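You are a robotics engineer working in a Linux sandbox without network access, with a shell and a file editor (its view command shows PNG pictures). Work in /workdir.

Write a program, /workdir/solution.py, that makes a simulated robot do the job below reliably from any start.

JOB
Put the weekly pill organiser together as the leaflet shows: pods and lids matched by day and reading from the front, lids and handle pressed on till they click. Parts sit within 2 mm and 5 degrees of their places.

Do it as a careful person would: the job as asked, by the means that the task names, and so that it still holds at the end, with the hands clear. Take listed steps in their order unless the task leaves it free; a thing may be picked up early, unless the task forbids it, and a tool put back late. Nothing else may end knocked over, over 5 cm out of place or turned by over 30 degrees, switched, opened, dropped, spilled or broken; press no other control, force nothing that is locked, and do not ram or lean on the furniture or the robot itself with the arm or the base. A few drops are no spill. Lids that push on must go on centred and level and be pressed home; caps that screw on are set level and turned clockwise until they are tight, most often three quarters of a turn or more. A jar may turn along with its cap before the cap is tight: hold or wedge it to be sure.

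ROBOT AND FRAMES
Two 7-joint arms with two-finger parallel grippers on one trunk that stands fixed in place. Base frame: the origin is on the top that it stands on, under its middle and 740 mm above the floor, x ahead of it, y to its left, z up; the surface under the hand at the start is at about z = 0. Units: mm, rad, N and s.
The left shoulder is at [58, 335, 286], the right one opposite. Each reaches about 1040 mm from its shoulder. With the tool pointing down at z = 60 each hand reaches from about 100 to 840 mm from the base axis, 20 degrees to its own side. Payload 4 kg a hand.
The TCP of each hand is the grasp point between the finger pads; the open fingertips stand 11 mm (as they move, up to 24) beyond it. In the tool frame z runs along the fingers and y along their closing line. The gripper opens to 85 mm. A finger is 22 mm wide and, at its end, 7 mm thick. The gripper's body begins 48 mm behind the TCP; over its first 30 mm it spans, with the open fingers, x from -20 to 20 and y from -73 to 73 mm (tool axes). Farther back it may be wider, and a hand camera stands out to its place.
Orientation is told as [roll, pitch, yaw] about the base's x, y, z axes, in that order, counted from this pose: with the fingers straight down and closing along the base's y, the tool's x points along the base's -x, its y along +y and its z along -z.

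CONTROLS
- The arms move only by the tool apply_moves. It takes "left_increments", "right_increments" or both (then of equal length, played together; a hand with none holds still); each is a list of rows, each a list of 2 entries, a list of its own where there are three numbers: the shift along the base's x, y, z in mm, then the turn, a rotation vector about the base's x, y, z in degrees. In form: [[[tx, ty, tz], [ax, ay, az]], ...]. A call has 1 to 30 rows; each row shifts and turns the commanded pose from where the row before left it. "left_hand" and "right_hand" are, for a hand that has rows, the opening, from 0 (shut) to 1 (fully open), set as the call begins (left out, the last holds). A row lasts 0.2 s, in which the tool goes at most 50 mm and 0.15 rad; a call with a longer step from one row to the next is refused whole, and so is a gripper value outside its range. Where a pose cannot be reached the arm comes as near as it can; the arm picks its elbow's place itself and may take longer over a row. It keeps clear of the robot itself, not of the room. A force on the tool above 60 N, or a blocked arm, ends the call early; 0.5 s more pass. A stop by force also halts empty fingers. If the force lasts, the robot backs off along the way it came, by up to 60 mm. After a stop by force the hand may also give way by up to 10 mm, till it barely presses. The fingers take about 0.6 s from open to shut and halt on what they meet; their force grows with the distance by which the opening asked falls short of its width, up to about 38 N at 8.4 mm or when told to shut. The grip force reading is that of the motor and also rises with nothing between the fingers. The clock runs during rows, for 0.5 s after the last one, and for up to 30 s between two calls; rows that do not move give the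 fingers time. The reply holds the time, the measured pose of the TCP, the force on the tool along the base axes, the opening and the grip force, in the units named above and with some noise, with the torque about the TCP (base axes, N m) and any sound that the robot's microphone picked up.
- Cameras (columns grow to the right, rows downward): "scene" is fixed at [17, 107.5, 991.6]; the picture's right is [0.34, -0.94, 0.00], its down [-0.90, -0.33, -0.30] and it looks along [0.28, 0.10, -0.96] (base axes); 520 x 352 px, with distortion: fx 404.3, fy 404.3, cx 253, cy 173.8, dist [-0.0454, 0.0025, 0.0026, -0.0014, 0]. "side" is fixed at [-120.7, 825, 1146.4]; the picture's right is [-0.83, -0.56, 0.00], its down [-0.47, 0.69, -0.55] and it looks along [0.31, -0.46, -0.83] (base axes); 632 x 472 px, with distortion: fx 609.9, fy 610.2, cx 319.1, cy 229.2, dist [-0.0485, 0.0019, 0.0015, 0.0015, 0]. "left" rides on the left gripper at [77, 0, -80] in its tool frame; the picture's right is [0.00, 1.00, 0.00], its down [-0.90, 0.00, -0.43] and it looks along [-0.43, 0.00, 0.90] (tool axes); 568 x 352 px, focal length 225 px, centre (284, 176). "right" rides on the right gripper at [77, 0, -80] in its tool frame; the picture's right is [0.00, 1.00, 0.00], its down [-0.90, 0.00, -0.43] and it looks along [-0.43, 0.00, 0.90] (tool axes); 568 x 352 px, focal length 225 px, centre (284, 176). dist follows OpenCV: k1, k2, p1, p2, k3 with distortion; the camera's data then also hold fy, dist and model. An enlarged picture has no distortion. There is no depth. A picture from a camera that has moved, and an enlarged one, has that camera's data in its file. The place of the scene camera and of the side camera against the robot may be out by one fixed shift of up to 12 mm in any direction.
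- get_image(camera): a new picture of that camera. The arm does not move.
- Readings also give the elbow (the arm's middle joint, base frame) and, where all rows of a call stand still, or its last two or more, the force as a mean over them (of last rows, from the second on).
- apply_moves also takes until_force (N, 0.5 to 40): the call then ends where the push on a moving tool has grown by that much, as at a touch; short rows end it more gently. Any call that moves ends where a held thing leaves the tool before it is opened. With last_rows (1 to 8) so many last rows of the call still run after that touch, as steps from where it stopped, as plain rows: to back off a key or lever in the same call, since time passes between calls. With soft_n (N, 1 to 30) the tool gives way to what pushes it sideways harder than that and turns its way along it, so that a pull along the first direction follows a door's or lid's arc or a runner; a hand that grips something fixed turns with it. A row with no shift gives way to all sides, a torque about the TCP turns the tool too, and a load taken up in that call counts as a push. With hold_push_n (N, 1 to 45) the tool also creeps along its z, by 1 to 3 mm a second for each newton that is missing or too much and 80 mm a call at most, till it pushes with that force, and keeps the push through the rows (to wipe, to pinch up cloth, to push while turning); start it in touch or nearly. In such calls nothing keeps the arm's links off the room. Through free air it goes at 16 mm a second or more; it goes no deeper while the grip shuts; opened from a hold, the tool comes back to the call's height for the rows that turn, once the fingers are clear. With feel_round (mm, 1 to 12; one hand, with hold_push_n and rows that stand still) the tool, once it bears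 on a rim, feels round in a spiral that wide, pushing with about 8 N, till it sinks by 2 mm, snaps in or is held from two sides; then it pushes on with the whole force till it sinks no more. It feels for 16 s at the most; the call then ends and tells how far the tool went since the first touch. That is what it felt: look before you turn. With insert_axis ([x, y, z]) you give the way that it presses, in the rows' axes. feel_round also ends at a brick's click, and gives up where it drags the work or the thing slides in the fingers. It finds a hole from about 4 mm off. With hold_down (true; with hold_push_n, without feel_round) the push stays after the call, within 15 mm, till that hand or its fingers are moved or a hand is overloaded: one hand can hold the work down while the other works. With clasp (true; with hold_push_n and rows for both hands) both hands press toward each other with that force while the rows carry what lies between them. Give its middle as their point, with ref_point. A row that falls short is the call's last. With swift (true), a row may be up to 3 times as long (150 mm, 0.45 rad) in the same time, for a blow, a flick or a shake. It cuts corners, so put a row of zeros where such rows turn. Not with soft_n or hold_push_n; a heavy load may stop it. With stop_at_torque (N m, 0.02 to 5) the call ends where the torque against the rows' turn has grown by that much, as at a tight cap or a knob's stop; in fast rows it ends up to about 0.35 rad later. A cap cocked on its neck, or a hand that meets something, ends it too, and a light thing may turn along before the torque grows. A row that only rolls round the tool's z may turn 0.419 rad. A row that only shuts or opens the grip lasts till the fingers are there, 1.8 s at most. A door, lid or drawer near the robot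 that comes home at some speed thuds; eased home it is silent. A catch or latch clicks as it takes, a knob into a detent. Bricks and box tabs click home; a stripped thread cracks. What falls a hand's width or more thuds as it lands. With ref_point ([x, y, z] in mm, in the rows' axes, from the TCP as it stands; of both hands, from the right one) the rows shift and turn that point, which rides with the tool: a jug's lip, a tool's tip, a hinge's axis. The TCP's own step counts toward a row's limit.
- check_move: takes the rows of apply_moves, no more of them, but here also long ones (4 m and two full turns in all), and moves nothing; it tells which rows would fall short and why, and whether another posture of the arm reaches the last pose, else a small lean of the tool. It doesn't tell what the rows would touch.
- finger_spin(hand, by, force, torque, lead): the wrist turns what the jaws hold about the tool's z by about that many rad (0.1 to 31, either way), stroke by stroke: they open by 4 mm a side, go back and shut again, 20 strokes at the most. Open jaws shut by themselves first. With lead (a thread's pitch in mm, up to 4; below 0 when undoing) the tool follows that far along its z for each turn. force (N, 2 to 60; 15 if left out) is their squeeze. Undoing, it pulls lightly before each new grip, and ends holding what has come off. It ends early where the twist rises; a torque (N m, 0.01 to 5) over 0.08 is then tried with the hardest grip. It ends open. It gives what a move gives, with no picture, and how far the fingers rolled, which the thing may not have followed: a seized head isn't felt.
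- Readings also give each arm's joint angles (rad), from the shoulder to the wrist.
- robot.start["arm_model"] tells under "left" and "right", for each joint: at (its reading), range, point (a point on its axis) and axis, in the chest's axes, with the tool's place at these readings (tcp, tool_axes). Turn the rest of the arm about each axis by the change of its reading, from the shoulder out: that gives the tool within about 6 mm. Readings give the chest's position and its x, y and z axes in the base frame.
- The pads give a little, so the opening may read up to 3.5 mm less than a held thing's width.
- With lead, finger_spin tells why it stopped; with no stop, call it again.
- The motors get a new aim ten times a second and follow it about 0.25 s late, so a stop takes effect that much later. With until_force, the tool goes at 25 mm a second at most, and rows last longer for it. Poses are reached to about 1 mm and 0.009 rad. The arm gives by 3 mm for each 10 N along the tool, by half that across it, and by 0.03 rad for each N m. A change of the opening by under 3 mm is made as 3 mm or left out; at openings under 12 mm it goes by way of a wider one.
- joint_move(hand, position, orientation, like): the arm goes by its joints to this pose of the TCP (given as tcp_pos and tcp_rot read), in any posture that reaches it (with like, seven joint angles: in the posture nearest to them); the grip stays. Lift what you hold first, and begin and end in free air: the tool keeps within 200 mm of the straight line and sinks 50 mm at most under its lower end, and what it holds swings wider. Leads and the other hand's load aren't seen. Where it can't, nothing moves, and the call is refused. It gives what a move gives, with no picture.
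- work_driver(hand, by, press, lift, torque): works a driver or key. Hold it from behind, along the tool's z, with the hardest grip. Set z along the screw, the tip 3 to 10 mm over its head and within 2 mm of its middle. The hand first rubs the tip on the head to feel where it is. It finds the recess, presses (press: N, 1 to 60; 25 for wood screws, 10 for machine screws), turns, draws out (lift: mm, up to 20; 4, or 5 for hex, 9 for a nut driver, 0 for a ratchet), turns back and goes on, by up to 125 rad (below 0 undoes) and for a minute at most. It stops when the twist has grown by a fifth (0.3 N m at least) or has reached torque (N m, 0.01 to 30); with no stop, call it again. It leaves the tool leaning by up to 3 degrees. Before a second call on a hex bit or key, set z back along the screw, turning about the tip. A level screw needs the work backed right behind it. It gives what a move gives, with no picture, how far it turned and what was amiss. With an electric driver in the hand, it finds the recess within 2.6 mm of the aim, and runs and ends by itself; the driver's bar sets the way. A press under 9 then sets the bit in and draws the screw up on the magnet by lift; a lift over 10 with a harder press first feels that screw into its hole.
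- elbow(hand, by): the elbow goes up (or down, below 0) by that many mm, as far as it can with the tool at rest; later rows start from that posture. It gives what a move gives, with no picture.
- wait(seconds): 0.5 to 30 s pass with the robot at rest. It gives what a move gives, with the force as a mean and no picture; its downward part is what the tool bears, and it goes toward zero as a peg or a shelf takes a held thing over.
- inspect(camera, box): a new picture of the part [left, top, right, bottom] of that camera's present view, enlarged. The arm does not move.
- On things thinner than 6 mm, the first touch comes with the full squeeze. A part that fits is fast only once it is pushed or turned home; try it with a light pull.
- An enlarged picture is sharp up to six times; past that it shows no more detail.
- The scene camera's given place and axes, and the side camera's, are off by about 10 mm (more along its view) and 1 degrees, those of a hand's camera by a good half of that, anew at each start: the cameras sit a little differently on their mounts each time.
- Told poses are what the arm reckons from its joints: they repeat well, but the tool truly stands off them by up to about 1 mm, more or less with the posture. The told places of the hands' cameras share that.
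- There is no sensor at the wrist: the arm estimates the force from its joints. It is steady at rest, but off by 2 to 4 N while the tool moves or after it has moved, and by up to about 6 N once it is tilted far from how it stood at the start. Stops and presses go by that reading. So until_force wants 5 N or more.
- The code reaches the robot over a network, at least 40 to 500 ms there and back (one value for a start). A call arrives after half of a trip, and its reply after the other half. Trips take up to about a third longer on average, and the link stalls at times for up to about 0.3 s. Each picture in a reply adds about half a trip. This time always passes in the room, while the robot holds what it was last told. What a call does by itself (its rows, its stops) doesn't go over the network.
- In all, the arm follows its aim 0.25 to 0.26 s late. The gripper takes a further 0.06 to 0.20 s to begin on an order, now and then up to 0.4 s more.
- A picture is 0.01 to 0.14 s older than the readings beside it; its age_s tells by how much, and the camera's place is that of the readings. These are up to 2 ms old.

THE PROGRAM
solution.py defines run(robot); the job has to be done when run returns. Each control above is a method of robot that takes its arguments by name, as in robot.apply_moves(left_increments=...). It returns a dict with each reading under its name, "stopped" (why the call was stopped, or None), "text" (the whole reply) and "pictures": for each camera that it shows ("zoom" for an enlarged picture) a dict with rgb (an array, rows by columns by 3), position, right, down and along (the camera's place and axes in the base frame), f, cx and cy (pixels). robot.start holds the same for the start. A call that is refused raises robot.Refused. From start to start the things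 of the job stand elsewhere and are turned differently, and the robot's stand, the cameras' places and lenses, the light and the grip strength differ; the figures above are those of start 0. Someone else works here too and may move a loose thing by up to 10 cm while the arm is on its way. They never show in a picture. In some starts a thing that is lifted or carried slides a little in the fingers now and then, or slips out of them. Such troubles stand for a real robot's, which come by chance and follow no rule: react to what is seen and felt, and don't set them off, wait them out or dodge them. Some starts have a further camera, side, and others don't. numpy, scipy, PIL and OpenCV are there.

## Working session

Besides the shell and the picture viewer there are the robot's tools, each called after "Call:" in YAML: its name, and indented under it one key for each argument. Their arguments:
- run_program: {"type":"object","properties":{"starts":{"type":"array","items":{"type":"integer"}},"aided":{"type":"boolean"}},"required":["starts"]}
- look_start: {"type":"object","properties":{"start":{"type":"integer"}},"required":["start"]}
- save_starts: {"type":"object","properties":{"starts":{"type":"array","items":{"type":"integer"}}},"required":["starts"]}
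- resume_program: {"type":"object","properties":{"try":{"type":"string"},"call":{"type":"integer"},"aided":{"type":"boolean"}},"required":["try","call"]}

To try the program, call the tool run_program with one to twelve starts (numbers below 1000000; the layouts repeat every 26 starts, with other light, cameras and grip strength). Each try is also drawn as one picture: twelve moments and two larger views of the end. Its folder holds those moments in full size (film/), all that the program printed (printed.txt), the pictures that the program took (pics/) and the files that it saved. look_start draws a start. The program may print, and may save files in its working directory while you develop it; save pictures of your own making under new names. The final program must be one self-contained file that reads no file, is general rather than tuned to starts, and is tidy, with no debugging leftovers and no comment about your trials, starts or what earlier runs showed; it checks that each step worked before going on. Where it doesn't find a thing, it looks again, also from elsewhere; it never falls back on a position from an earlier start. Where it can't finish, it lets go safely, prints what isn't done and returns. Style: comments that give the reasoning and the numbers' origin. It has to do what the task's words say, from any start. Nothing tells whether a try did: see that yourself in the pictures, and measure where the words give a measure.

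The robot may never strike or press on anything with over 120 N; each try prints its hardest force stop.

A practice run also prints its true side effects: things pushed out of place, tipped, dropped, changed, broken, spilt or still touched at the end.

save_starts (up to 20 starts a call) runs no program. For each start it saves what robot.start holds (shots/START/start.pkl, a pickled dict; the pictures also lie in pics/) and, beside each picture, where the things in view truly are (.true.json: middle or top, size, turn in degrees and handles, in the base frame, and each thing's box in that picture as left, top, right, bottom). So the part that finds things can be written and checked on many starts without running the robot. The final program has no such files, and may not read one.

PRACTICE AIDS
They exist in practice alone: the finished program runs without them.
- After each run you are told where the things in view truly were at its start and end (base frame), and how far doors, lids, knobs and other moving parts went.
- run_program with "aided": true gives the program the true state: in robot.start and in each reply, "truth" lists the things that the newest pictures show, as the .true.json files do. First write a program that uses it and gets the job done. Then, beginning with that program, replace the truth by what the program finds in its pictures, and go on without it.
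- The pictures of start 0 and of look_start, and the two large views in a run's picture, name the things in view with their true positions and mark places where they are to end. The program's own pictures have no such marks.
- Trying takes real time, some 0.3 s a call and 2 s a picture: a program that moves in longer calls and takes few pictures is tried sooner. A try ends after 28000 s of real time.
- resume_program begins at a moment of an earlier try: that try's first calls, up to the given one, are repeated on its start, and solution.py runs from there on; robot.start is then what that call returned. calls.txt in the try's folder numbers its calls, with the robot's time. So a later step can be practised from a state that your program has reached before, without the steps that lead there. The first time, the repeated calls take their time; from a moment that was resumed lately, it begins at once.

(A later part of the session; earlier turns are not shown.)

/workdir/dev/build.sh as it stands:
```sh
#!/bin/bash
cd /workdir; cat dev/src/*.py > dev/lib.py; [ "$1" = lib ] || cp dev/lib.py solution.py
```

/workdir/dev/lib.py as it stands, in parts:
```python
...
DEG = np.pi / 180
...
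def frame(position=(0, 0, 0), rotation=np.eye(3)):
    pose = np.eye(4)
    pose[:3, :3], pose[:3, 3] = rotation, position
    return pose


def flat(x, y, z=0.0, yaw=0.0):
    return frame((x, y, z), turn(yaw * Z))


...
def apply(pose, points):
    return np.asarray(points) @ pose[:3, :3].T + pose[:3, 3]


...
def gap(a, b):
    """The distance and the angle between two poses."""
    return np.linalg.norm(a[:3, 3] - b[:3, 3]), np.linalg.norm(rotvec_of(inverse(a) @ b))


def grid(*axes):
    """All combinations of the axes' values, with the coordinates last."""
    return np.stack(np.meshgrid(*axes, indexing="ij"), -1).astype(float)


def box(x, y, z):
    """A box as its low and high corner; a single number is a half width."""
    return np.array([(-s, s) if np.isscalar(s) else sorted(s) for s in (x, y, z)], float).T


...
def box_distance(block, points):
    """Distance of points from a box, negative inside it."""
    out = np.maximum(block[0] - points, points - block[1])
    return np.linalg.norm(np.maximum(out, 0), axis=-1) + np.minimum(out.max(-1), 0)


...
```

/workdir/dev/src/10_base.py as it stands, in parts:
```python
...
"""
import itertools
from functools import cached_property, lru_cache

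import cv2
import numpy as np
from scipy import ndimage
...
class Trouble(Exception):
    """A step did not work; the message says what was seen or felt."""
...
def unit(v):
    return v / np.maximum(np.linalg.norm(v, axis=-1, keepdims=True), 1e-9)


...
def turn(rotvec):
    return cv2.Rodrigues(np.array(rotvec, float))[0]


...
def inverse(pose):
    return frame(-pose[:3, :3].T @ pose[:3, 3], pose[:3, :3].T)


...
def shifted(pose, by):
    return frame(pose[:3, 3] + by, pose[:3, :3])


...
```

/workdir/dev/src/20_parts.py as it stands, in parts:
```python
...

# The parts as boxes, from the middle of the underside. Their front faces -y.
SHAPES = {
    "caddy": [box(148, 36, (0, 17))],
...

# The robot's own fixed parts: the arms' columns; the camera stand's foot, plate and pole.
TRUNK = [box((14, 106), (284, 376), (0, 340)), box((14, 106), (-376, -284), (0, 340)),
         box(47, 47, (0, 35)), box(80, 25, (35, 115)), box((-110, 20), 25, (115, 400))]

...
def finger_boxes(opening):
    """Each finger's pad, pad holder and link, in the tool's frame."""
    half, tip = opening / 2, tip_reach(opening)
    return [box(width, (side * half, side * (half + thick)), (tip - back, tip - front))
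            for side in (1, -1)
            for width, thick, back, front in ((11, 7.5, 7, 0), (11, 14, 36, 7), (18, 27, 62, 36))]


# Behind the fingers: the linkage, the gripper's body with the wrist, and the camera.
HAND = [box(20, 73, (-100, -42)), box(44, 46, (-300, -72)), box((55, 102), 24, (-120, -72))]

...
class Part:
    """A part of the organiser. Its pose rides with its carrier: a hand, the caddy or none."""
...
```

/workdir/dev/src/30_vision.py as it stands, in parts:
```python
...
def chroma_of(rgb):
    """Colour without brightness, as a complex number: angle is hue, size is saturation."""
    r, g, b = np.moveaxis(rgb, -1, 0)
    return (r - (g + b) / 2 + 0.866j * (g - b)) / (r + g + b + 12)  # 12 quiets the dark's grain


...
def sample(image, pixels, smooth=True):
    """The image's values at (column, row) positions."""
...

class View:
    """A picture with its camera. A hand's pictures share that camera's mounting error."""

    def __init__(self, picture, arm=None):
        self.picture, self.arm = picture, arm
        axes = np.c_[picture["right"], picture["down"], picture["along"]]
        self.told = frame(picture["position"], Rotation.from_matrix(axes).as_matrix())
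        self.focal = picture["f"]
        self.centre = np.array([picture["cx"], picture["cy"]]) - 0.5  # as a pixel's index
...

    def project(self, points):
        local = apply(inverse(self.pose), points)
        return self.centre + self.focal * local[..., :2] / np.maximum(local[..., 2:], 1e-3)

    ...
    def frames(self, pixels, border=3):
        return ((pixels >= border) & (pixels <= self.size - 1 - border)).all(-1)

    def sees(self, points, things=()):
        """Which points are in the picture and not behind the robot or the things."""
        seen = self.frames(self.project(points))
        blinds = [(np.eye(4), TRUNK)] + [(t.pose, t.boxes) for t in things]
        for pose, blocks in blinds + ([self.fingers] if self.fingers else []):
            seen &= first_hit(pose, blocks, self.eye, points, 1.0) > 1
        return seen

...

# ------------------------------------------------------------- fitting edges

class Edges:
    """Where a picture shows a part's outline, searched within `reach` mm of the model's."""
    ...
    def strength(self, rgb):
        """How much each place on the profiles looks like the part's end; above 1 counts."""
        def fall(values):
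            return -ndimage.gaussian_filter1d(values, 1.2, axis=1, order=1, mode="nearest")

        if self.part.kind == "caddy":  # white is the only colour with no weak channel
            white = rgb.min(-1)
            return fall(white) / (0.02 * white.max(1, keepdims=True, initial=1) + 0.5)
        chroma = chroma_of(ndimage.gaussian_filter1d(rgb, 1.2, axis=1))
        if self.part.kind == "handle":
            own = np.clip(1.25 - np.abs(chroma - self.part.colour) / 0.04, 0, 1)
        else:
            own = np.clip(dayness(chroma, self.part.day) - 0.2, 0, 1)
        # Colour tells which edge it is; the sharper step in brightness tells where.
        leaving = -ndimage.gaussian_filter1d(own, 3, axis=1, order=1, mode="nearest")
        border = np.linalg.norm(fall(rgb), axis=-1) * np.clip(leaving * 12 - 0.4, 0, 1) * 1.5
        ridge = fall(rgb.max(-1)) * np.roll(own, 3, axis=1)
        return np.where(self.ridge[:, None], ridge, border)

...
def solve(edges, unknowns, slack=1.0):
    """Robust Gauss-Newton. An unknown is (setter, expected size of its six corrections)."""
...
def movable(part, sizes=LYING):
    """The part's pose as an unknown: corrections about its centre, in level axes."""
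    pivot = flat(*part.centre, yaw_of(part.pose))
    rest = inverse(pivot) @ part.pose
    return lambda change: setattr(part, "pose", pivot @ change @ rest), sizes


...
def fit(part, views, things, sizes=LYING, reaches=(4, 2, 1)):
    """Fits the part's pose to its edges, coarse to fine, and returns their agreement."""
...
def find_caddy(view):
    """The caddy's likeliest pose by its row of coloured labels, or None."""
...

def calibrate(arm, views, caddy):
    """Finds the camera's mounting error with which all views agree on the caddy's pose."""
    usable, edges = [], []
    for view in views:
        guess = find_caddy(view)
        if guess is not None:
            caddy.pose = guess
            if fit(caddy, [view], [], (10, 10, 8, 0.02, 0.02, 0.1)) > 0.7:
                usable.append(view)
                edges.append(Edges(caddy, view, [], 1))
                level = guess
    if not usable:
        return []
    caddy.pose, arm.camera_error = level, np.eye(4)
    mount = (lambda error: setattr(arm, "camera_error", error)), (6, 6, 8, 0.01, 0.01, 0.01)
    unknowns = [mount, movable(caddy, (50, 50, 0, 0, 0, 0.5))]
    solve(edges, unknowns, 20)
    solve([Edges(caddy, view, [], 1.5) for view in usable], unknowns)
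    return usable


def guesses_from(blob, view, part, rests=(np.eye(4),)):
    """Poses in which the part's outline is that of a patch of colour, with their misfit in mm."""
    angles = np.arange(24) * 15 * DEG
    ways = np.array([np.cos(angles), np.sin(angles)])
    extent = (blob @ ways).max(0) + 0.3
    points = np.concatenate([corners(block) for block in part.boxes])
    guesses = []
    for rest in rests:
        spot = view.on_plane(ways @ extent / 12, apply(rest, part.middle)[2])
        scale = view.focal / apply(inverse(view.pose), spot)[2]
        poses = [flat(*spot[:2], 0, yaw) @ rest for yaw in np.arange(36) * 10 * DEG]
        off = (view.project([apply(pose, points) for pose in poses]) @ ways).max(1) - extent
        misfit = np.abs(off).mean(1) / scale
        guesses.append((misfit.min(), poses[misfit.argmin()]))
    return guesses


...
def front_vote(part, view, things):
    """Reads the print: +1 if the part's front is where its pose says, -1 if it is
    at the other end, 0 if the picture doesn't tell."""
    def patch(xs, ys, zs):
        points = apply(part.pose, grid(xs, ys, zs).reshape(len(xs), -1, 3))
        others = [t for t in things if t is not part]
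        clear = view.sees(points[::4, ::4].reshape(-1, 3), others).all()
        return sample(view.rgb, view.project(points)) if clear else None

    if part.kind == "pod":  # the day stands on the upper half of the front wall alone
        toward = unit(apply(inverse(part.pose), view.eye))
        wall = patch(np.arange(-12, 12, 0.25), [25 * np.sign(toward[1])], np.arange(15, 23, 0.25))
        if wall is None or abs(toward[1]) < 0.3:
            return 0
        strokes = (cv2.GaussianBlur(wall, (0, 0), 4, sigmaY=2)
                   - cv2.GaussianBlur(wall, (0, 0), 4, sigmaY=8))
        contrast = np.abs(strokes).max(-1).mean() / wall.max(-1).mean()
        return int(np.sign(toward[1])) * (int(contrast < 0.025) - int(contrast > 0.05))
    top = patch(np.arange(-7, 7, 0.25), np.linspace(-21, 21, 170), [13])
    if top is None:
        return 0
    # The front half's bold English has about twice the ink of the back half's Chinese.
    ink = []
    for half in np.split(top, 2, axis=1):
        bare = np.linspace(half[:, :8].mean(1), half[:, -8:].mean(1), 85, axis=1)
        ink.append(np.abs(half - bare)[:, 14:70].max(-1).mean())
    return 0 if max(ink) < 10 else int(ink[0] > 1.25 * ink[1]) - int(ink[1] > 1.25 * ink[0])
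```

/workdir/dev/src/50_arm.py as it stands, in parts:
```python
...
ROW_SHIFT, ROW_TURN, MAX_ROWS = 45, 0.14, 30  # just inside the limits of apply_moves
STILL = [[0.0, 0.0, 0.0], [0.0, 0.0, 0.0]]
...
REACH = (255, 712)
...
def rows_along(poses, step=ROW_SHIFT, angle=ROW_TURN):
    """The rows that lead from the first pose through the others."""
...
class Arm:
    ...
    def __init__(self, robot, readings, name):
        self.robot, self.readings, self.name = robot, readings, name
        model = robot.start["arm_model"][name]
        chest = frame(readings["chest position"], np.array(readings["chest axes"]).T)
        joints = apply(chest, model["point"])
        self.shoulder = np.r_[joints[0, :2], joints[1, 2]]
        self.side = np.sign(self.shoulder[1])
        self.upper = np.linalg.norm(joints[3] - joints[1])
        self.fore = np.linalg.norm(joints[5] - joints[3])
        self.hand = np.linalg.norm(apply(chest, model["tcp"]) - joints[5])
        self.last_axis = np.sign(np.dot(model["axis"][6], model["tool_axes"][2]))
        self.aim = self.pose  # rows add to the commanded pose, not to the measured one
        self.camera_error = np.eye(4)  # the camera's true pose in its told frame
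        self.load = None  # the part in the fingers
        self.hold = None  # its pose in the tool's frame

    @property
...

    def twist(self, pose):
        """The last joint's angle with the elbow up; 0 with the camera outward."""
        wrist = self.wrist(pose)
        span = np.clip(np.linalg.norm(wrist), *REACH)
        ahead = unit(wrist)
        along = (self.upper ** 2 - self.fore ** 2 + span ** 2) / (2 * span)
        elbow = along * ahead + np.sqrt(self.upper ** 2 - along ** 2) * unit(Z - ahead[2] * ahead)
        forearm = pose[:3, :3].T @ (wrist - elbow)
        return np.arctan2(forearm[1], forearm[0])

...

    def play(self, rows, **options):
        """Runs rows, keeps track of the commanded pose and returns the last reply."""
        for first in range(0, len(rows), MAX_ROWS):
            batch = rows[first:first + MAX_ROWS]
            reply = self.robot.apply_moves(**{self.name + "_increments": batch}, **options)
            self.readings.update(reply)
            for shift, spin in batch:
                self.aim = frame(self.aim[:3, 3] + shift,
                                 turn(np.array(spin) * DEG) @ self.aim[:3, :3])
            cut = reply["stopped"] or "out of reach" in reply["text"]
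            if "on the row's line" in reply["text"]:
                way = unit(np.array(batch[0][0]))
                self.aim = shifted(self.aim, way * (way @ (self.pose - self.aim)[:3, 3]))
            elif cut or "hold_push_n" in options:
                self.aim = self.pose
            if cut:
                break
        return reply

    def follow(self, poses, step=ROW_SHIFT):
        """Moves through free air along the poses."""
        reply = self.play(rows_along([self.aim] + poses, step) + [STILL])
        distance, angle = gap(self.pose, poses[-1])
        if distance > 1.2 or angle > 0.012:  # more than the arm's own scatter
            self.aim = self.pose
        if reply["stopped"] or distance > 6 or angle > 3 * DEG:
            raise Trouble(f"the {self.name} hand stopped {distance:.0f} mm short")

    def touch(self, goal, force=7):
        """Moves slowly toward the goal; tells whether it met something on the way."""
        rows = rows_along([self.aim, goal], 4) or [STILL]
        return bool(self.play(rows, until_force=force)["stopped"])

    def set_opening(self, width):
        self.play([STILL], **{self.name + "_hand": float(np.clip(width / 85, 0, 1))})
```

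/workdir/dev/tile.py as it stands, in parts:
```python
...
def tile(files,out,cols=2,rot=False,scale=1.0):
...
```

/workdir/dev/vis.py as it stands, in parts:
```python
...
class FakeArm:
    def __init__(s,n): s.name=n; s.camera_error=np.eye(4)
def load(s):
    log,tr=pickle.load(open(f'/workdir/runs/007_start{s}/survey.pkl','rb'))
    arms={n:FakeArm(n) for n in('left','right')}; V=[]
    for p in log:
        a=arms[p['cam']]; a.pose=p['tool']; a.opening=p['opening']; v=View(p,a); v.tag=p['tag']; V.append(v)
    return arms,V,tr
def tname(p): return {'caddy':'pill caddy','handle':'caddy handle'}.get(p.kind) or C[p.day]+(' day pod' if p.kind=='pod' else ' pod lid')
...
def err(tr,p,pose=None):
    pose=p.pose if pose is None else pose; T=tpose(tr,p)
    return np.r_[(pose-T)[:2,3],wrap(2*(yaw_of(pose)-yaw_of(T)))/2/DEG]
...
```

```bash
cd /workdir; python3 - <<'EOF'
p='dev/src/30_vision.py'; s=open(p).read()
a=s.index('class View:'); b=s.index('    def project(self')
s=s[:a]+'''class Camera:
    """What is learnt about one camera."""

    def __init__(self):
        self.error = np.eye(4)  # its true pose in its told frame
        self.white = 0j  # its colour cast
        self.table = None  # the colour in which it shows the table


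class View:
    """A picture, with the hand that carries the camera if there is one."""

    def __init__(self, picture, camera, arm=None):
        self.picture, self.camera = picture, camera
        axes = np.c_[picture["right"], picture["down"], picture["along"]]
        self.told = frame(picture["position"], Rotation.from_matrix(axes).as_matrix())
        self.focal = picture["f"]
        self.centre = np.array([picture["cx"], picture["cy"]]) - 0.5  # as a pixel's index
        self.size = np.array(picture["rgb"].shape[1::-1])
        self.fingers = (arm.pose, finger_boxes(arm.opening) + HAND[:1]) if arm else None

    @property
    def pose(self):
        return self.told @ self.camera.error

    @property
    def eye(self):
        return self.pose[:3, 3]

    @cached_property
    def rgb(self):
        return np.asarray(self.picture["rgb"], np.float32)

    @cached_property
    def tinted(self):
        return chroma_of(cv2.GaussianBlur(self.rgb, (0, 0), 0.7)).astype(np.complex64)

    @property
    def chroma(self):
        return self.tinted - self.camera.white

'''+s[b:]
s=s.replace('''

# ------------------------------------------------------------- fitting edges''','''
    def table_mask(self):
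        """The pixels that show bare table."""
        rgb = cv2.GaussianBlur(self.rgb, (0, 0), 1.3)
        chroma = chroma_of(rgb)
        if self.camera.table is None:  # the commonest colour just ahead of the robot
            floor = grid(np.arange(0, 450, 12), np.arange(-600, 600, 24), [0]).reshape(-1, 3)
            colours = sample(chroma, self.project(floor[self.sees(floor)]), False)
            if len(colours) < 100:
                return np.zeros(chroma.shape, bool)
            alike = np.abs(colours[:, None] - colours) < 0.012
            self.camera.table = colours[alike[alike.sum(1).argmax()]].mean()
        # Shade and glare change its saturation more than its hue.
        off = (chroma - self.camera.table) * np.exp(-1j * np.angle(self.camera.table))
        mask = np.hypot((off.real - 0.006) / 0.03, off.imag / 0.019) < 1
        labels, _ = ndimage.label(cv2.medianBlur(mask.astype(np.uint8), 5))
        return (np.bincount(labels.ravel()) > 1500)[labels] & (labels > 0)


# ------------------------------------------------------------- fitting edges''')
s=s.replace('''        chroma = chroma_of(ndimage.gaussian_filter1d(rgb, 1.2, axis=1))
''','''        chroma = chroma_of(ndimage.gaussian_filter1d(rgb, 1.2, axis=1)) - self.view.camera.white
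''')
s=s.replace("self.part.colour","HANDLE_GREY")
s=s.replace("(int(contrast < 0.025) - int(contrast > 0.05))","(int(contrast < 0.03) - int(contrast > 0.07))")
s=s.replace("1.25 * ink","1.2 * ink")
a=s.index('def calibrate'); b=s.index('def guesses_from')
s=s[:a]+'''def calibrate(camera, views, caddy):
    """Finds the mounting error with which a camera's views agree on the caddy's pose.

    Returns how many of the views show the caddy.
    """
    edges, probe = [], Part("caddy")
    for view in views:
        probe.pose = guess = find_caddy(view)
        if guess is not None and fit(probe, [view], [], (10, 10, 8, 0.02, 0.02, 0.1)) > 0.75:
            edges.append(Edges(probe, view, [], 1))
            edges[-1].guess = guess
    if not edges:
        return 0
    # The told mount is good to some 25 mm; a caddy seen farther off has been moved since.
    probe.pose = edges[-1].guess
    edges = [e for e in edges if gap(e.guess, probe.pose)[0] < 45]
    camera.error = np.eye(4)
    mount = (lambda error: setattr(camera, "error", error)), (6, 6, 8, 0.01, 0.01, 0.01)
    unknowns = [mount, movable(probe, (50, 50, 0, 0, 0, 0.5))]
    solve(edges, unknowns, 20)
    solve([Edges(probe, e.view, [], 1.5) for e in edges], unknowns)
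    caddy.pose = probe.pose
    ends = apply(caddy.pose, grid([-138, 138], [-26, -20, -14, 26], [17]).reshape(-1, 3))
    tints = np.concatenate([sample(e.view.tinted, e.view.project(ends[e.view.sees(ends)]), False)
                            for e in edges])
    camera.white = complex(np.median(tints.real), np.median(tints.imag))
    return len(edges)


def find_handle(handle, views, things):
    """The handle's likeliest pose with its agreement: a grey bar at the height of its top."""
    step = 4
    plane = grid(np.arange(-100, 760, step), np.arange(-800, 800, step), [62])[:, :, 0]
    points = plane.reshape(-1, 3)
    grey, looks = np.zeros(len(points)), np.full(len(points), 0.3)
    for view in views:
        seen = view.sees(points)
        colours = sample(view.chroma, view.project(points), False)
        grey += seen * np.clip(1.3 - np.abs(colours - HANDLE_GREY) / 0.025, 0, 1)
        looks += seen
    grey = (grey / looks).reshape(plane.shape[:2])
    window = grid(*[np.arange(-41, 42) * step] * 2, [0])[:, :, 0]
    peaks = []
    for yaw in np.arange(0, 180, 2) * DEG:
        out = box_distance(box(142, 10, 99), apply(flat(0, 0, 0, -yaw), window))
        bar, flank = out < -1, (out > 6) & (out < 20)
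        match = cv2.filter2D(grey, -1, bar / bar.sum() - flank / flank.sum())
        peaks.append((match.max(), flat(*points[match.argmax(), :2], 0, yaw)))
    probe = Part(handle.kind)
    probe.pose = max(peaks, key=lambda peak: peak[0])[1]
    return [(fit(probe, views, things, reaches=(6, 3, 1.5)), probe.pose)]


'''+s[b:]
open(p,'w').write(s)
p='dev/src/20_parts.py'; s=open(p).read()
s=s.replace('''
# The parts as boxes''','''HANDLE_GREY = -0.019 - 0.017j  # a little bluer than the caddy's white

# The parts as boxes''')
open(p,'w').write(s)
p='dev/vis.py'; s=open(p).read()
s=s.replace("s.camera_error=np.eye(4)","s.camera=Camera()").replace("v=View(p,a);","v=View(p,a.camera,a); v.arm=a;")
s=s.replace("    return arms,V,tr","""    if calib:
        cal=pickle.load(open('/workdir/dev/cal.pkl','rb'))
        for a in arms.values(): a.camera.error,a.camera.white=cal[s,a.name]
    return arms,V,tr""").replace("def load(s):","def load(s,calib=True):")
open(p,'w').write(s)
EOF
cat > dev/t1.py <<'EOF'
from vis import *
cal={}; ims=[]
for s in (1,2,10,14,15,21):
    arms,V,tr=load(s,False); caddy=Part('caddy'); h=Part('handle')
    for a in arms.values():
        vs=[v for v in V if v.arm is a and v.tag in('survey','calib')]; t=time.time()
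        u=calibrate(a.camera,vs,caddy); cal[s,a.name]=a.camera.error,a.camera.white
        t=time.time(); (sc,h.pose),=find_handle(h,vs,[caddy])
        print(s,a.name,u,a.camera.error[:3,3],np.round(a.camera.white,3),err(tr,caddy),'handle',round(sc,2),err(tr,h),round(time.time()-t,1))
pickle.dump(cal,open('/workdir/dev/cal.pkl','wb'))
for s in (0,14,15,21,7):
    st=pickle.load(open(f'/workdir/shots/{s}/start.pkl','rb'))
    for n in('scene','left','right'):
        v=View(st['pictures'][n],Camera()); m=v.table_mask(); im=v.picture['rgb'][:,:,::-1].copy(); im[m]=im[m]//2+np.array([0,60,120],np.uint8); ims.append(im)
tile(ims,'/workdir/dev/a.png',3,scale=.85)
EOF
dev/build.sh lib; python3 dev/t1.py
```

```text
1 left 6 [-2.11 -3.24 12.6 ] (-0.026+0j) [-0.71  0.79 -0.31] handle 0.75 [-0.77  1.38 -0.3 ] 2.6
1 right 7 [-0.93 -4.5   8.42] (-0.018-0.002j) [ 0.59 -1.44 -0.5 ] handle 0.79 [ 0.46 -1.41 -0.23] 2.6
2 left 9 [ 5.49  1.15 -1.04] (-0.007-0.002j) [-1.15 -0.39 -0.29] handle 0.79 [-1.08 -0.16  0.07] 2.5
2 right 7 [  5.91  -1.73 -15.46] (-0.016-0.009j) [ 0.06 -0.93 -0.2 ] handle 0.75 [-0.04 -0.26  0.26] 2.7
10 left 8 [-5.87 -2.84  4.62] (-0.003+0.01j) [ 0.31 -0.79  0.06] handle 0.7 [0.45 0.13 0.35] 2.3
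10 right 8 [ 2.73 -4.88  0.9 ] (0.015+0.012j) [-1.08  0.24  0.06] handle 0.77 [-1.45  1.55  0.47] 2.5
14 left 9 [ 2.39 -2.96 -9.47] (-0.008-0.002j) [-1.06  1.62  0.08] handle 0.82 [0.19 1.84 0.49] 2.3
14 right 5 [-0.84 -0.4  -3.69] (-0.02-0.003j) [-1.66  1.03 -0.17] handle 0.84 [-0.65  1.19  0.07] 2.4
15 left 1 [-0.12  0.85 -3.31] (-0.012-0.005j) [ 2.69 -4.11 -0.05] handle 0.52 [ 2.31 11.23 -0.04] 2.0
15 right 7 [ 3.31 -0.96 -0.64] (-0.011-0.008j) [ 0.33 -1.27  0.33] handle 0.83 [ 0.49 -1.56 -0.2 ] 2.0
21 left 8 [-5.25  0.36 -2.97] (0.002+0.011j) [ 0.32 -0.28 -0.12] handle 0.78 [ 0.55  0.42 -0.12] 2.6
21 right 6 [ 1.39 -0.93 -5.31] (-0.007-0j) [-1.51 -0.   -0.22] handle 0.79 [-1.42  1.61 -0.11] 2.5
```

View /workdir/dev/a.png

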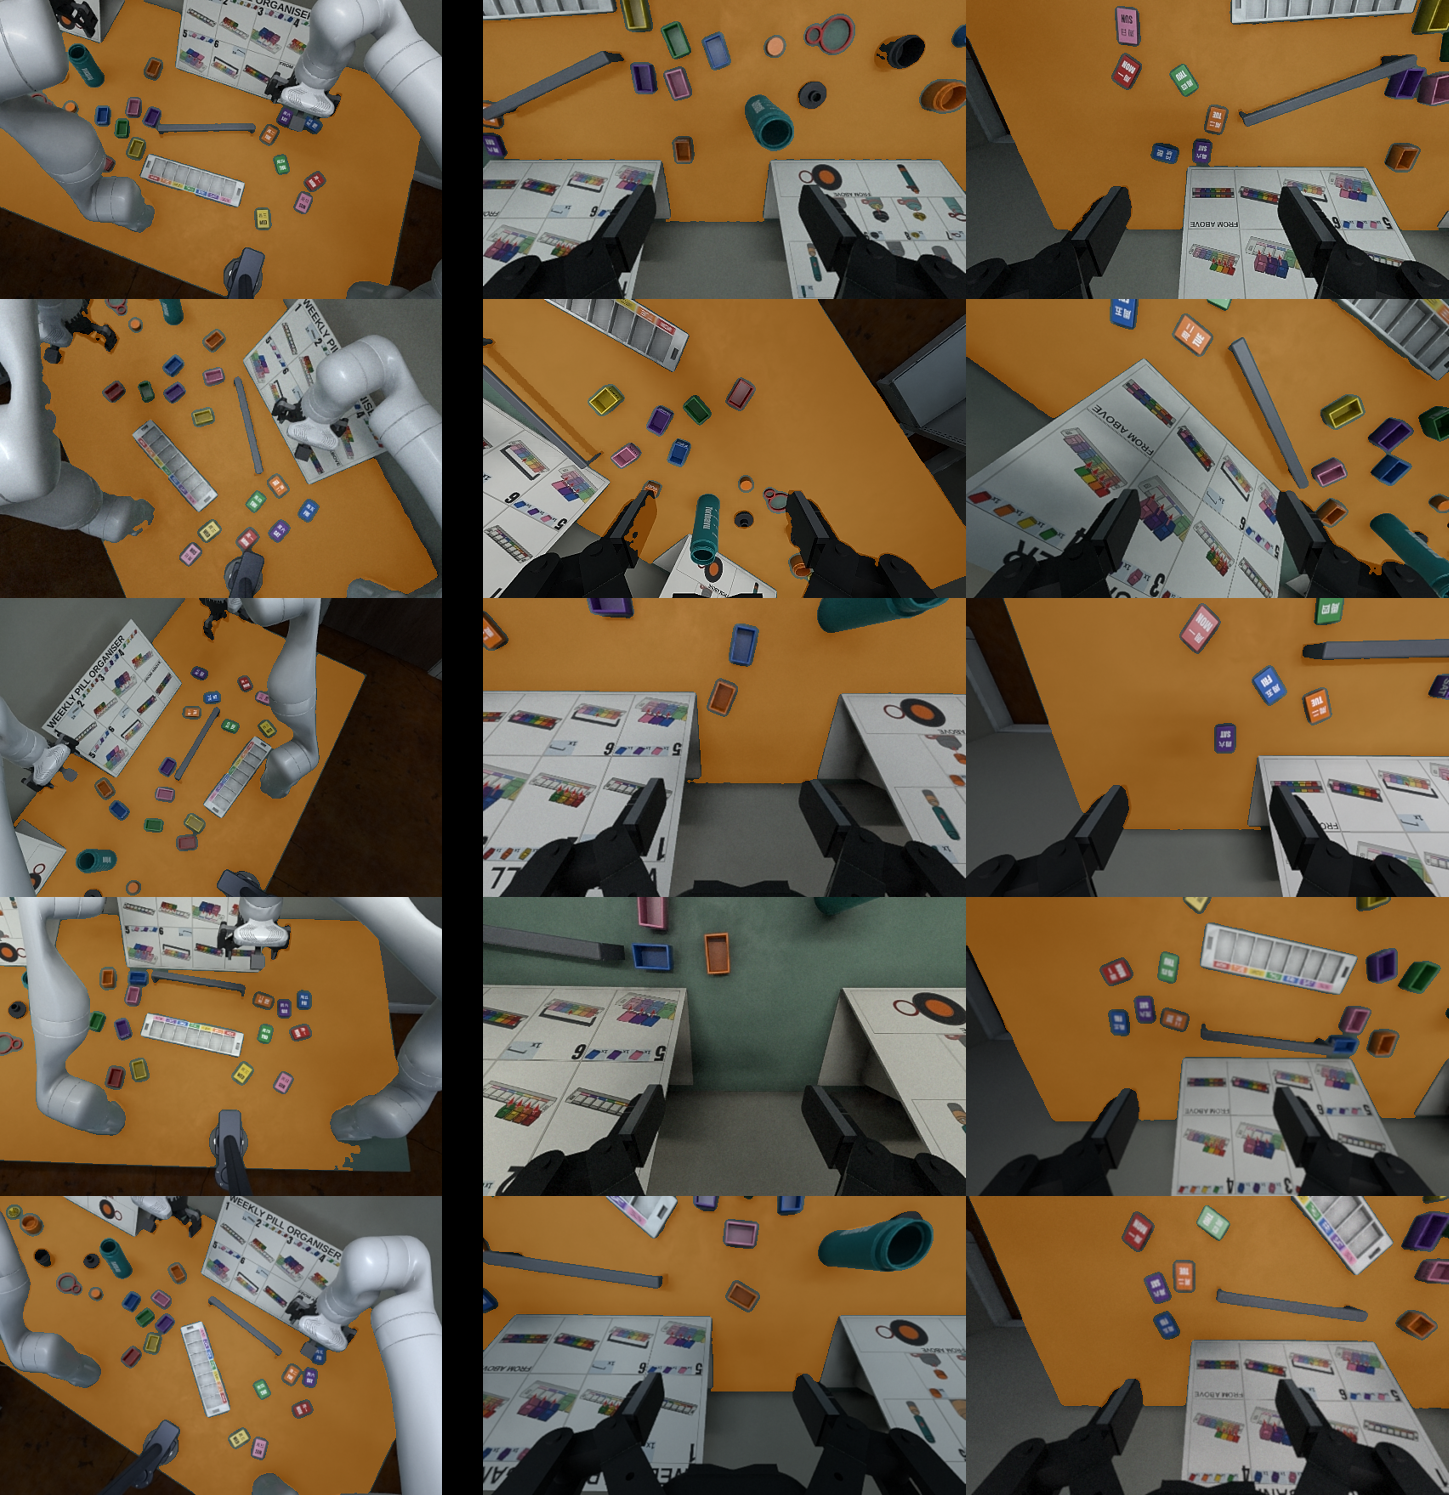

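```bash
cd /workdir
grep -n -i "hold_push\|until" runs/006_start16/calls.txt | cut -c1-230 | head -20; grep -v "^$" runs/006_start16/printed.txt | cut -c1-420 | grep -i "snap\|felt\|feel\|touch\|push" | head -14
```

```text
rel [0, 0, 0] (0, 0, 0) {'hold_push_n': 10, 'feel_round': 4} -> 34.8 left [256.0, 60.4, 42.0] [ 0.   0.2 89.8] F [1.3, -2.2, 7.2] w 50.0 37.5 ['the left tool went since the first touch: [0.1, 0.8, 0.0]']
rel [0, 0, -1.2] (0, 0, 0) {} -> 115.7 right [256.2, 61.5, 56.0] [  0.2   0.2 -90. ] F [-0.3, -2.4, 16.6] w 50.0 38.0 ['heard: snap', 'stops so far: 1, the hardest at 60 N']
```

```bash
cd /workdir; cat dev/explib.py; grep -v "^$" runs/005_start16/printed.txt | cut -c1-520 | grep -i "until\|feel" | head -9;  grep -v "^$" runs/006_start16/printed.txt | cut -c1-200 | grep -B7 snap | head -12; head -5 runs/006_start16/calls.txt
```

```text
import numpy as np, cv2, pickle
from scipy.spatial.transform import Rotation as Rot
class X:
    def __init__(s,robot):
        s.robot=robot; s.r=robot.start; s.log=[]
        s.truth={t['name']:t for t in robot.start.get('truth') or []}
    def pose(s,h):
        return np.array(s.r[h+'_tcp_pos']), Rot.from_euler('xyz',s.r[h+'_tcp_rot'])
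    def brief(s,h):
        r=s.r
        extra=[l for l in r['text'].split('\n') if not l.startswith(('left_','right_','chest','t:','left joints','right joints'))]
        print(r['t'],h,r[h+'_tcp_pos'],np.round(np.degrees(r[h+'_tcp_rot']),1),'F',r[h+'_force'],'w',r[h+'_width'],r[h+'_finger_force'],[e[:130] for e in extra])
    def go(s,h,pos,yaw=0,tilt=(0,0),**k):
        p0,R0=s.pose(h)
        R1=Rot.from_euler('z',yaw,degrees=True)*Rot.from_euler('xy',tilt,degrees=True)
        d=np.array(pos)-p0; rv=(R1*R0.inv()).as_rotvec()
        n=int(max(np.linalg.norm(d)/45,np.linalg.norm(rv)/0.14))+1
        rows=[[list(d/n),list(np.degrees(rv)/n)]]*n+[[[0,0,0],[0,0,0]]]*2
        s.r=s.robot.apply_moves(**{h+'_increments':rows},**k)
        print('go',np.round(pos,1),yaw,tilt,end=' -> '); s.brief(h)
        return s.r
    def pic(s,h,box=None,tag=''):
        r=s.robot.get_image(camera=h) if box is None else s.robot.inspect(camera=h,box=[int(b) for b in box])
        p=dict(list(r['pictures'].values())[0]); p['cam']=h; p['tag']=tag; p['reading']={k:v for k,v in s.r.items() if k not in('pictures','text')}; p['truth']=r.get('truth')
        p['keys']=list(r.keys())
        s.log.append(p); return p
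    def zoom(s,h,pt,half,tag=''):
        p,R=s.pose(h); R=R.as_matrix()@np.diag([-1,1,-1.])
        c=p+R@[77,0,-80]; A=np.array([[0,1,0],[-.9026,0,-.4305],[-.4305,0,.9026]])@R.T
        q=A@(np.array(pt)-c); u=284+225*q[0]/q[2]; v=176+225*q[1]/q[2]; r=225*half/q[2]
        return s.pic(h,[max(0,u-r*1.5),max(0,v-r),min(568,u+r*1.5),min(352,v+r)],tag)
    def save(s,n): pickle.dump(s.log,open(n,'wb'))
    def rel(s,h,d,n=1,rv=(0,0,0),still=0,**k):
        rows=[[list(np.array(d,float)/n),list(np.array(rv,float)/n)]]*n+[[[0,0,0],[0,0,0]]]*still
        s.r=s.robot.apply_moves(**{h+'_increments':rows},**k)
        print('rel',d,rv,k,end=' -> '); s.brief(h); return s.r
rel [0, 0, -28] (0, 0, 0) {'until_force': 6} -> 29.0 left [215.4, 192.9, 78.3] [ 0.5  0.2 46.4] F [-0.8, 0.1, 1.0] w 85.3 0.1 T [-0.03, -0.12, 0.07] None ['left hand out of reach, approached as far as the arm can: row 23 (row 23: joint 4 at its end (1 is at the shoulder); short by 3.0 mm and 0.0 rad)']
rel [0, 0, -28] (0, 0, 0) {'until_force': 6} -> 42.1 left [216.5, 187.5, 50.0] [ 1.8  0.  49.3] F [0.0, -0.2, -2.7] w 49.3 0.1 T [0.12, 0.03, 0.19] None []
rel [0, 0, -28] (0, 0, 0) {'until_force': 6} -> 52.0 left [215.2, 186.1, 39.3] [ 2.5 -0.4 51.5] F [-2.1, -0.9, 0.9] w 4.0 0.1 T [0.14, -0.32, 0.27] stopped in row 12 (left hand): the force on the tool changed by as much as was asked; the commanded pose now lies on the row's line, as far along as the tool got ["stopped in row 12 (left hand): the force on the tool changed by as much as was asked; the commanded pose now lies on the row's line, as far along as the tool got"]
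rel [0, 0, -20] (0, 0, 0) {'until_force': 6} -> 71.3 left [255.5, 60.0, 42.8] [ 0.1 -0.1 89.7] F [0.2, 0.9, 0.6] w 50.0 37.6 T [-0.07, 0.16, 0.31] stopped in row 10 (left hand): the force on the tool changed by as much as was asked; the commanded pose now lies on the row's line, as far along as the tool got ["stopped in row 10 (left hand): the force on the tool changed by as much as was asked; the commanded pose now lies on the row's line, as far along as the tool got"]
rel [0, 0, -20] (0, 0, 0) {'until_force': 6} -> 76.5 left [255.3, 59.7, 53.0] [ 0.1 -0.2 90.2] F [0.3, 0.5, -1.0] w 50.0 37.5 T [-0.06, 0.14, 0.27] stopped in row 5 (left hand): the force on the tool changed by as much as was asked; the commanded pose now lies on the row's line, as far along as the tool got ["stopped in row 5 (left hand): the force on the tool changed by as much as was asked; the commanded pose now lies on the row's line, as far along as the tool got"]
rel [0, 0, -20] (0, 0, 0) {'until_force': 6} -> 81.4 left [255.2, 59.8, 53.1] [ 0.1  0.3 90.1] F [-1.4, -0.8, 1.6] w 50.0 37.9 T [0.27, -0.08, 0.17] stopped in row 4 (left hand): the force on the tool changed by as much as was asked; the commanded pose now lies on the row's line, as far along as the tool got ["stopped in row 4 (left hand): the force on the tool changed by as much as was asked; the commanded pose now lies on the row's line, as far along as the tool got"]
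rel [0, 0, -20] (0, 0, 0) {'until_force': 6} -> 86.3 left [255.4, 58.0, 54.6] [ 0.1 -0.1 89.7] F [-0.5, -0.5, -0.1] w 50.0 37.5 T [0.14, 0.07, 0.09] stopped in row 3 (left hand): the force on the tool changed by as much as was asked; the commanded pose now lies on the row's line, as far along as the tool got ["stopped in row 3 (left hand): the force on the tool changed by as much as was asked; the commanded pose now lies on the row's line, as far along as the tool got"]
rel [0, 0, -20] (0, 0, 0) {'until_force': 6} -> 91.2 left [255.8, 57.8, 54.9] [ 0.1 -0.1 90.2] F [-0.9, -0.4, 0.4] w 50.0 37.6 T [-0.02, 0.01, 0.21] stopped in row 4 (left hand): the force on the tool changed by as much as was asked; the commanded pose now lies on the row's line, as far along as the tool got ["stopped in row 4 (left hand): the force on the tool changed by as much as was asked; the commanded pose now lies on the row's line, as far along as the tool got"]
rel [0, 0, -20] (0, 0, 0) {'until_force': 6} -> 96.4 left [255.7, 60.8, 53.2] [ 0.  -0.2 90.2] F [-1.7, 1.0, 0.3] w 50.0 37.7 T [-0.26, -0.09, 0.2] stopped in row 5 (left hand): the force on the tool changed by as much as was asked; the commanded pose now lies on the row's line, as far along as the tool got ["stopped in row 5 (left hand): the force on the tool changed by as much as was asked; the commanded pose now lies on the row's line, as far along as the tool got"]
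[('pill caddy', [250.0, 24.0, 9.0], -90.0, 0, [0.0, 17.0]), ('yellow day pod', [256.0, 60.0, 19.0], -90.0, 0, [5.0, 33.0]), ('green pod lid', [256.0, 60.0, 36.0], -90.0, 0, [29.0, 42.0])]
rel [0, 0, -1.2] (0, 0, 0) {} -> 108.4 right [255.9, 61.3, 57.4] [  0.1   0.2 -90. ] F [-0.9, -0.2, 3.1] w 50.0 37.6 ['stops so far: 1, the hardest at 60 N']
rel [0, 0, -1.2] (0, 0, 0) {} -> 109.6 right [256.0, 61.6, 57.3] [  0.1   0.2 -90. ] F [-1.0, -0.5, 5.1] w 50.0 37.3 ['stops so far: 1, the hardest at 60 N']
rel [0, 0, -1.2] (0, 0, 0) {} -> 110.8 right [256.1, 61.8, 57.0] [  0.1   0.2 -90. ] F [-1.3, -1.1, 7.4] w 50.0 38.1 ['stops so far: 1, the hardest at 60 N']
rel [0, 0, -1.2] (0, 0, 0) {} -> 112.1 right [256.2, 61.8, 56.8] [  0.1   0.3 -90. ] F [-1.6, -1.3, 11.4] w 50.0 37.9 ['stops so far: 1, the hardest at 60 N']
rel [0, 0, -1.2] (0, 0, 0) {} -> 113.3 right [256.3, 61.8, 56.7] [  0.1   0.3 -90. ] F [-2.0, -1.8, 13.7] w 50.0 38.2 ['stops so far: 1, the hardest at 60 N']
rel [0, 0, -1.2] (0, 0, 0) {} -> 114.5 right [256.4, 61.8, 56.6] [  0.2   0.3 -90. ] F [-2.2, -2.4, 15.8] w 50.0 38.2 ['stops so far: 1, the hardest at 60 N']
rel [0, 0, -1.2] (0, 0, 0) {} -> 115.7 right [256.2, 61.5, 56.0] [  0.2   0.2 -90. ] F [-0.3, -2.4, 16.6] w 50.0 38.0 ['heard: snap', 'stops so far: 1, the hardest at 60 N']
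1 3.6 s apply_moves
2 7.0 s apply_moves
3 7.1 s check_move
4 7.2 s check_move
5 7.3 s check_move
```

```bash
cd /workdir; df -h . | tail -1; ls runs/007_start1 runs/007_start1/pics | head -24; du -sh runs/007_start1/pics
cat > dev/src/40_room.py <<'EOF'
# ---------------------------------------------------------------- free space

def skin(blocks, spacing):
    """Points all over the faces of boxes."""
    points = []
    for block in blocks:
        counts = np.ceil(np.ptp(block, axis=0) / spacing).astype(int) + 1
        cloud = grid(*map(np.linspace, block[0], block[1], counts)).reshape(-1, 3)
        points.append(cloud[box_distance(block, cloud) > -0.01])
    return np.concatenate(points)


@lru_cache
def hand_points(opening):
    """Points on the hand in the tool's frame, and the gap that each is to keep."""
    boxes = finger_boxes(opening)
    fingers = np.r_[skin(boxes[0::3] + boxes[1::3], 7.5), skin(boxes[2::3], 14)]
    wrist = skin(HAND[1:2], 24)
    wrist[:, :2] = 46 * unit(wrist[:, :2])
    bulk = np.r_[skin(HAND[0::2], 19), wrist]
    return np.r_[fingers, bulk], np.r_[np.full(len(fingers), 1.5), np.full(len(bulk), 6)]


def trunk_distance(points):
    """Distance from the robot's fixed parts, of which the columns and the foot are round."""
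    gaps = [box_distance(block, points) for block in TRUNK]
    for i, block in enumerate(TRUNK[:3]):
        radius = np.linalg.norm((points - block.mean(0))[..., :2], axis=-1)
        gaps[i] = np.maximum(gaps[i], radius - np.ptp(block[:, 0]) / 2)
    return np.min(gaps, 0)


class Room:
    """Whatever else is there: space counts as taken until the table is seen through it."""

    CELL = 10

    def __init__(self):
        # The leaflet, the tallest thing on the table, ends below the top layer.
        self.cells = grid(np.arange(-250, 900, self.CELL), np.arange(-950, 950, self.CELL),
                          np.arange(5, 280, self.CELL)).astype(np.float32)
        self.taken = np.ones(self.cells.shape[:3], bool)
        self.fields = None

    def carve(self, view, doubt=0):
        """Frees what a picture sees through; its aim may be off by `doubt` pixels."""
        mask = view.table_mask()
        if doubt:
            mask = ndimage.binary_erosion(mask, iterations=doubt)
        pixels = view.project(self.cells[self.taken])
        self.taken[self.taken] = ~(view.frames(pixels) & sample(mask, pixels, False))
        self.fields = None

    def explain(self, distance):
        """Frees the cells that a known thing accounts for, with their blurred rim."""
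        self.taken[self.taken] = distance(self.cells[self.taken]) > 14
        self.fields = None

    def distances(self):
        """Each cell's distance from what is taken, and from beyond the table."""
        solid = self.taken.copy()
        for level in range(1, solid.shape[2]):  # nothing floats
            solid[..., level] &= ndimage.binary_dilation(solid[..., level - 1], np.ones((3, 3)))
        labels, _ = ndimage.label(solid, np.ones((3, 3, 3)))
        solid &= (np.bincount(labels.ravel()) > 5)[labels]
        # A wall may stand wherever the table ends, at any height.
        table = np.zeros(solid.shape[:2], np.uint8)
        seen = np.argwhere(~self.taken[..., 0])[:, ::-1].astype(np.int32)
        if len(seen):
            cv2.fillConvexPoly(table, cv2.convexHull(seen), 1)
        edt = ndimage.distance_transform_edt
        return (edt(~solid) - edt(solid) - 0.5) * self.CELL, (edt(table) - edt(1 - table)) * self.CELL

    def distance(self, points):
        self.fields = self.fields or self.distances()
        index = ((points - self.cells[0, 0, 0]) / self.CELL).T
        thing, wall = (ndimage.map_coordinates(field, index[:field.ndim], order=1, mode="nearest")
                       for field in self.fields)
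        above = points[:, 2] - self.cells[0, 0, -1, 2]
        return np.minimum(np.maximum(thing, above), wall - 20)


EOF
python3 - <<'EOF'
p='/workdir/dev/src/20_parts.py'; s=open(p).read()
s=s.replace("(18, 27, 62, 36)","(18, 27, 70, 36)").replace("box(20, 73, (-100, -42))","box(20, 73, (-100, -48))")
s=s.replace('''box(47, 47, (0, 35)), box(80, 25, (35, 115)), box((-110, 20), 25, (115, 400))]''','''box(47, 47, (0, 35)), box(25, 25, (35, 85)), box(80, 25, (85, 115)),
         box((-110, 20), 25, (115, 400))]''').replace("foot, plate and pole","foot, post, plate and pole")
open(p,'w').write(s)
p='/workdir/dev/src/30_vision.py'; s=open(p).read()
s=s.replace("mask = np.hypot((off.real - 0.006) / 0.03, off.imag / 0.019) < 1","mask = (np.hypot((off.real - 0.006) / 0.03, off.imag / 0.019) < 1) & (rgb.max(-1) > 30)")
s=s.replace('''    def project(self, points):''','''    def moved(self, tool, opening):
        """This camera's view, without a picture, with the hand at another pose."""
        view = View(self.picture, self.camera)
        view.told = tool @ inverse(self.fingers[0]) @ self.told
        view.fingers = tool, finger_boxes(opening) + HAND[:1]
        return view

    def project(self, points):''')
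open(p,'w').write(s)
p='/workdir/dev/src/50_arm.py'; s=open(p).read()
s=s.replace('''        self.camera_error = np.eye(4)  # the camera's true pose in its told frame
        self.load = None  # the part in the fingers
        self.hold = None  # its pose in the tool's frame
''','''        self.camera = Camera()
        self.first_view = View(robot.start["pictures"][name], self.camera, self)
        self.load = None  # the part in the fingers
        self.snaps = 0  # how many the microphone has picked up
''')
s=s.replace('''    def twist(self, pose):
        """The last joint's angle with the elbow up; 0 with the camera outward."""
        wrist = self.wrist(pose)
        span = np.clip(np.linalg.norm(wrist), *REACH)
        ahead = unit(wrist)
        along = (self.upper ** 2 - self.fore ** 2 + span ** 2) / (2 * span)
        elbow = along * ahead + np.sqrt(self.upper ** 2 - along ** 2) * unit(Z - ahead[2] * ahead)
        forearm = pose[:3, :3].T @ (wrist - elbow)
''','''    def elbow(self, pose):
        """The elbow at its highest, counted from the shoulder."""
        wrist = self.wrist(pose)
        span = np.clip(np.linalg.norm(wrist), *REACH)
        ahead = unit(wrist)
        along = (self.upper ** 2 - self.fore ** 2 + span ** 2) / (2 * span)
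        return along * ahead + np.sqrt(self.upper ** 2 - along ** 2) * unit(Z - ahead[2] * ahead)

    def twist(self, pose):
        """The last joint's angle with the elbow up; 0 with the camera outward."""
        forearm = pose[:3, :3].T @ (self.wrist(pose) - self.elbow(pose))
''')
a=s.index('    def play(self')
s=s[:a]+'''    def play(self, rows, **options):
        """Runs rows, keeps track of the commanded pose and returns the last reply."""
        for first in range(0, len(rows), MAX_ROWS):
            batch = rows[first:first + MAX_ROWS]
            reply = self.robot.apply_moves(**{self.name + "_increments": batch}, **options)
            self.readings.update(reply)
            self.snaps += len(re.findall(r"heard:.*(?:snap|click)", reply["text"]))
            for shift, spin in batch:
                self.aim = frame(self.aim[:3, 3] + shift,
                                 turn(np.array(spin) * DEG) @ self.aim[:3, :3])
            cut = reply["stopped"] or "out of reach" in reply["text"]
            if "on the row's line" in reply["text"]:
                way = unit(np.array(batch[0][0]))
                self.aim = shifted(self.aim, way * (way @ (self.pose - self.aim)[:3, 3]))
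            elif cut or "hold_push_n" in options:
                self.aim = self.pose
            if cut:
                break
        return reply

    def follow(self, poses, step=ROW_SHIFT):
        """Moves through free air along the poses."""
        reply = self.play(rows_along([self.aim] + poses, step) + [STILL])
        distance, angle = gap(self.pose, poses[-1])
        if distance > 1.2 or angle > 0.012:  # more than the arm's own scatter
            self.aim = self.pose
        if reply["stopped"] or distance > 6 or angle > 3 * DEG:
            raise Trouble(reply["stopped"] or f"the {self.name} hand fell {distance:.0f} mm short")

    def rise(self, height):
        self.follow([shifted(self.aim, Z * height)], 20)

    def lower(self, level, force=7):
        """Goes slowly down to a level or onto something; returns the height left over."""
        for _ in range(3):  # the estimated force can jump in free air, so a touch is tried twice
            before = self.pose[2, 3]
            goal = shifted(self.aim, Z * (level - self.aim[2, 3]))
            reply = self.play(rows_along([self.aim, goal], 3) or [STILL], until_force=force)
            left = self.pose[2, 3] - level
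            if not reply["stopped"] or left < 3.5 or before - self.pose[2, 3] < 1.5:
                break
        return left

    def press(self, force, **options):
        """Pushes straight down; 1.6 s lets the force build up."""
        self.play([STILL] * 8, hold_push_n=force, insert_axis=[0, 0, -1], **options)

    def set_opening(self, width):
        self.play([STILL], **{self.name + "_hand": float(np.clip(width / 85, 0, 1))})

    def keep_elbow_up(self):
        """The elbow drifts aside over many moves, and the reach with it."""
        sag = self.shoulder[2] + self.elbow(self.pose)[2] - self.readings[self.name + "_elbow"][2]
        if sag > 25:
            with suppress(self.robot.Refused):
                self.readings.update(self.robot.elbow(hand=self.name, by=float(sag)))
                self.aim = self.pose

    def view_from(self, pose):
        return self.first_view.moved(pose, self.opening)

    def look(self, at=None):
        """Takes a picture, enlarged round the points if some are given."""
        if at is None:
            return View(self.robot.get_image(camera=self.name)["pictures"][self.name],
                        self.camera, self)
        view = self.view_from(self.pose)
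        pixels = view.project(at)
        size = view.size * np.clip(((np.ptp(pixels, axis=0) + 16) / view.size).max(), 1 / 5, 1)
        low = np.clip((pixels.min(0) + pixels.max(0) - size) / 2, 0, view.size - size)
        reply = self.robot.inspect(camera=self.name, box=np.r_[low, low + size].astype(int).tolist())
        return View(reply["pictures"]["zoom"], self.camera, self)


'''
open(p,'w').write(s)
p='/workdir/dev/src/10_base.py'; s=open(p).read()
s=s.replace("import itertools\n","import itertools\nimport re\nfrom collections import namedtuple\nfrom contextlib import suppress\n")
open(p,'w').write(s)
EOF
```

```text
/dev/vda        252G  2.0G   80G   3% /
runs/007_start1:
calls.txt
film
film.png
pics
printed.txt
solution.py
survey.pkl

runs/007_start1/pics:
000_left.json
000_left.png
000_right.json
000_right.png
000_scene.json
000_scene.png
000_side.json
000_side.png
007_left.json
007_left.png
011_left.json
011_left.png
014_left.json
014_left.png
9.8M	runs/007_start1/pics
```

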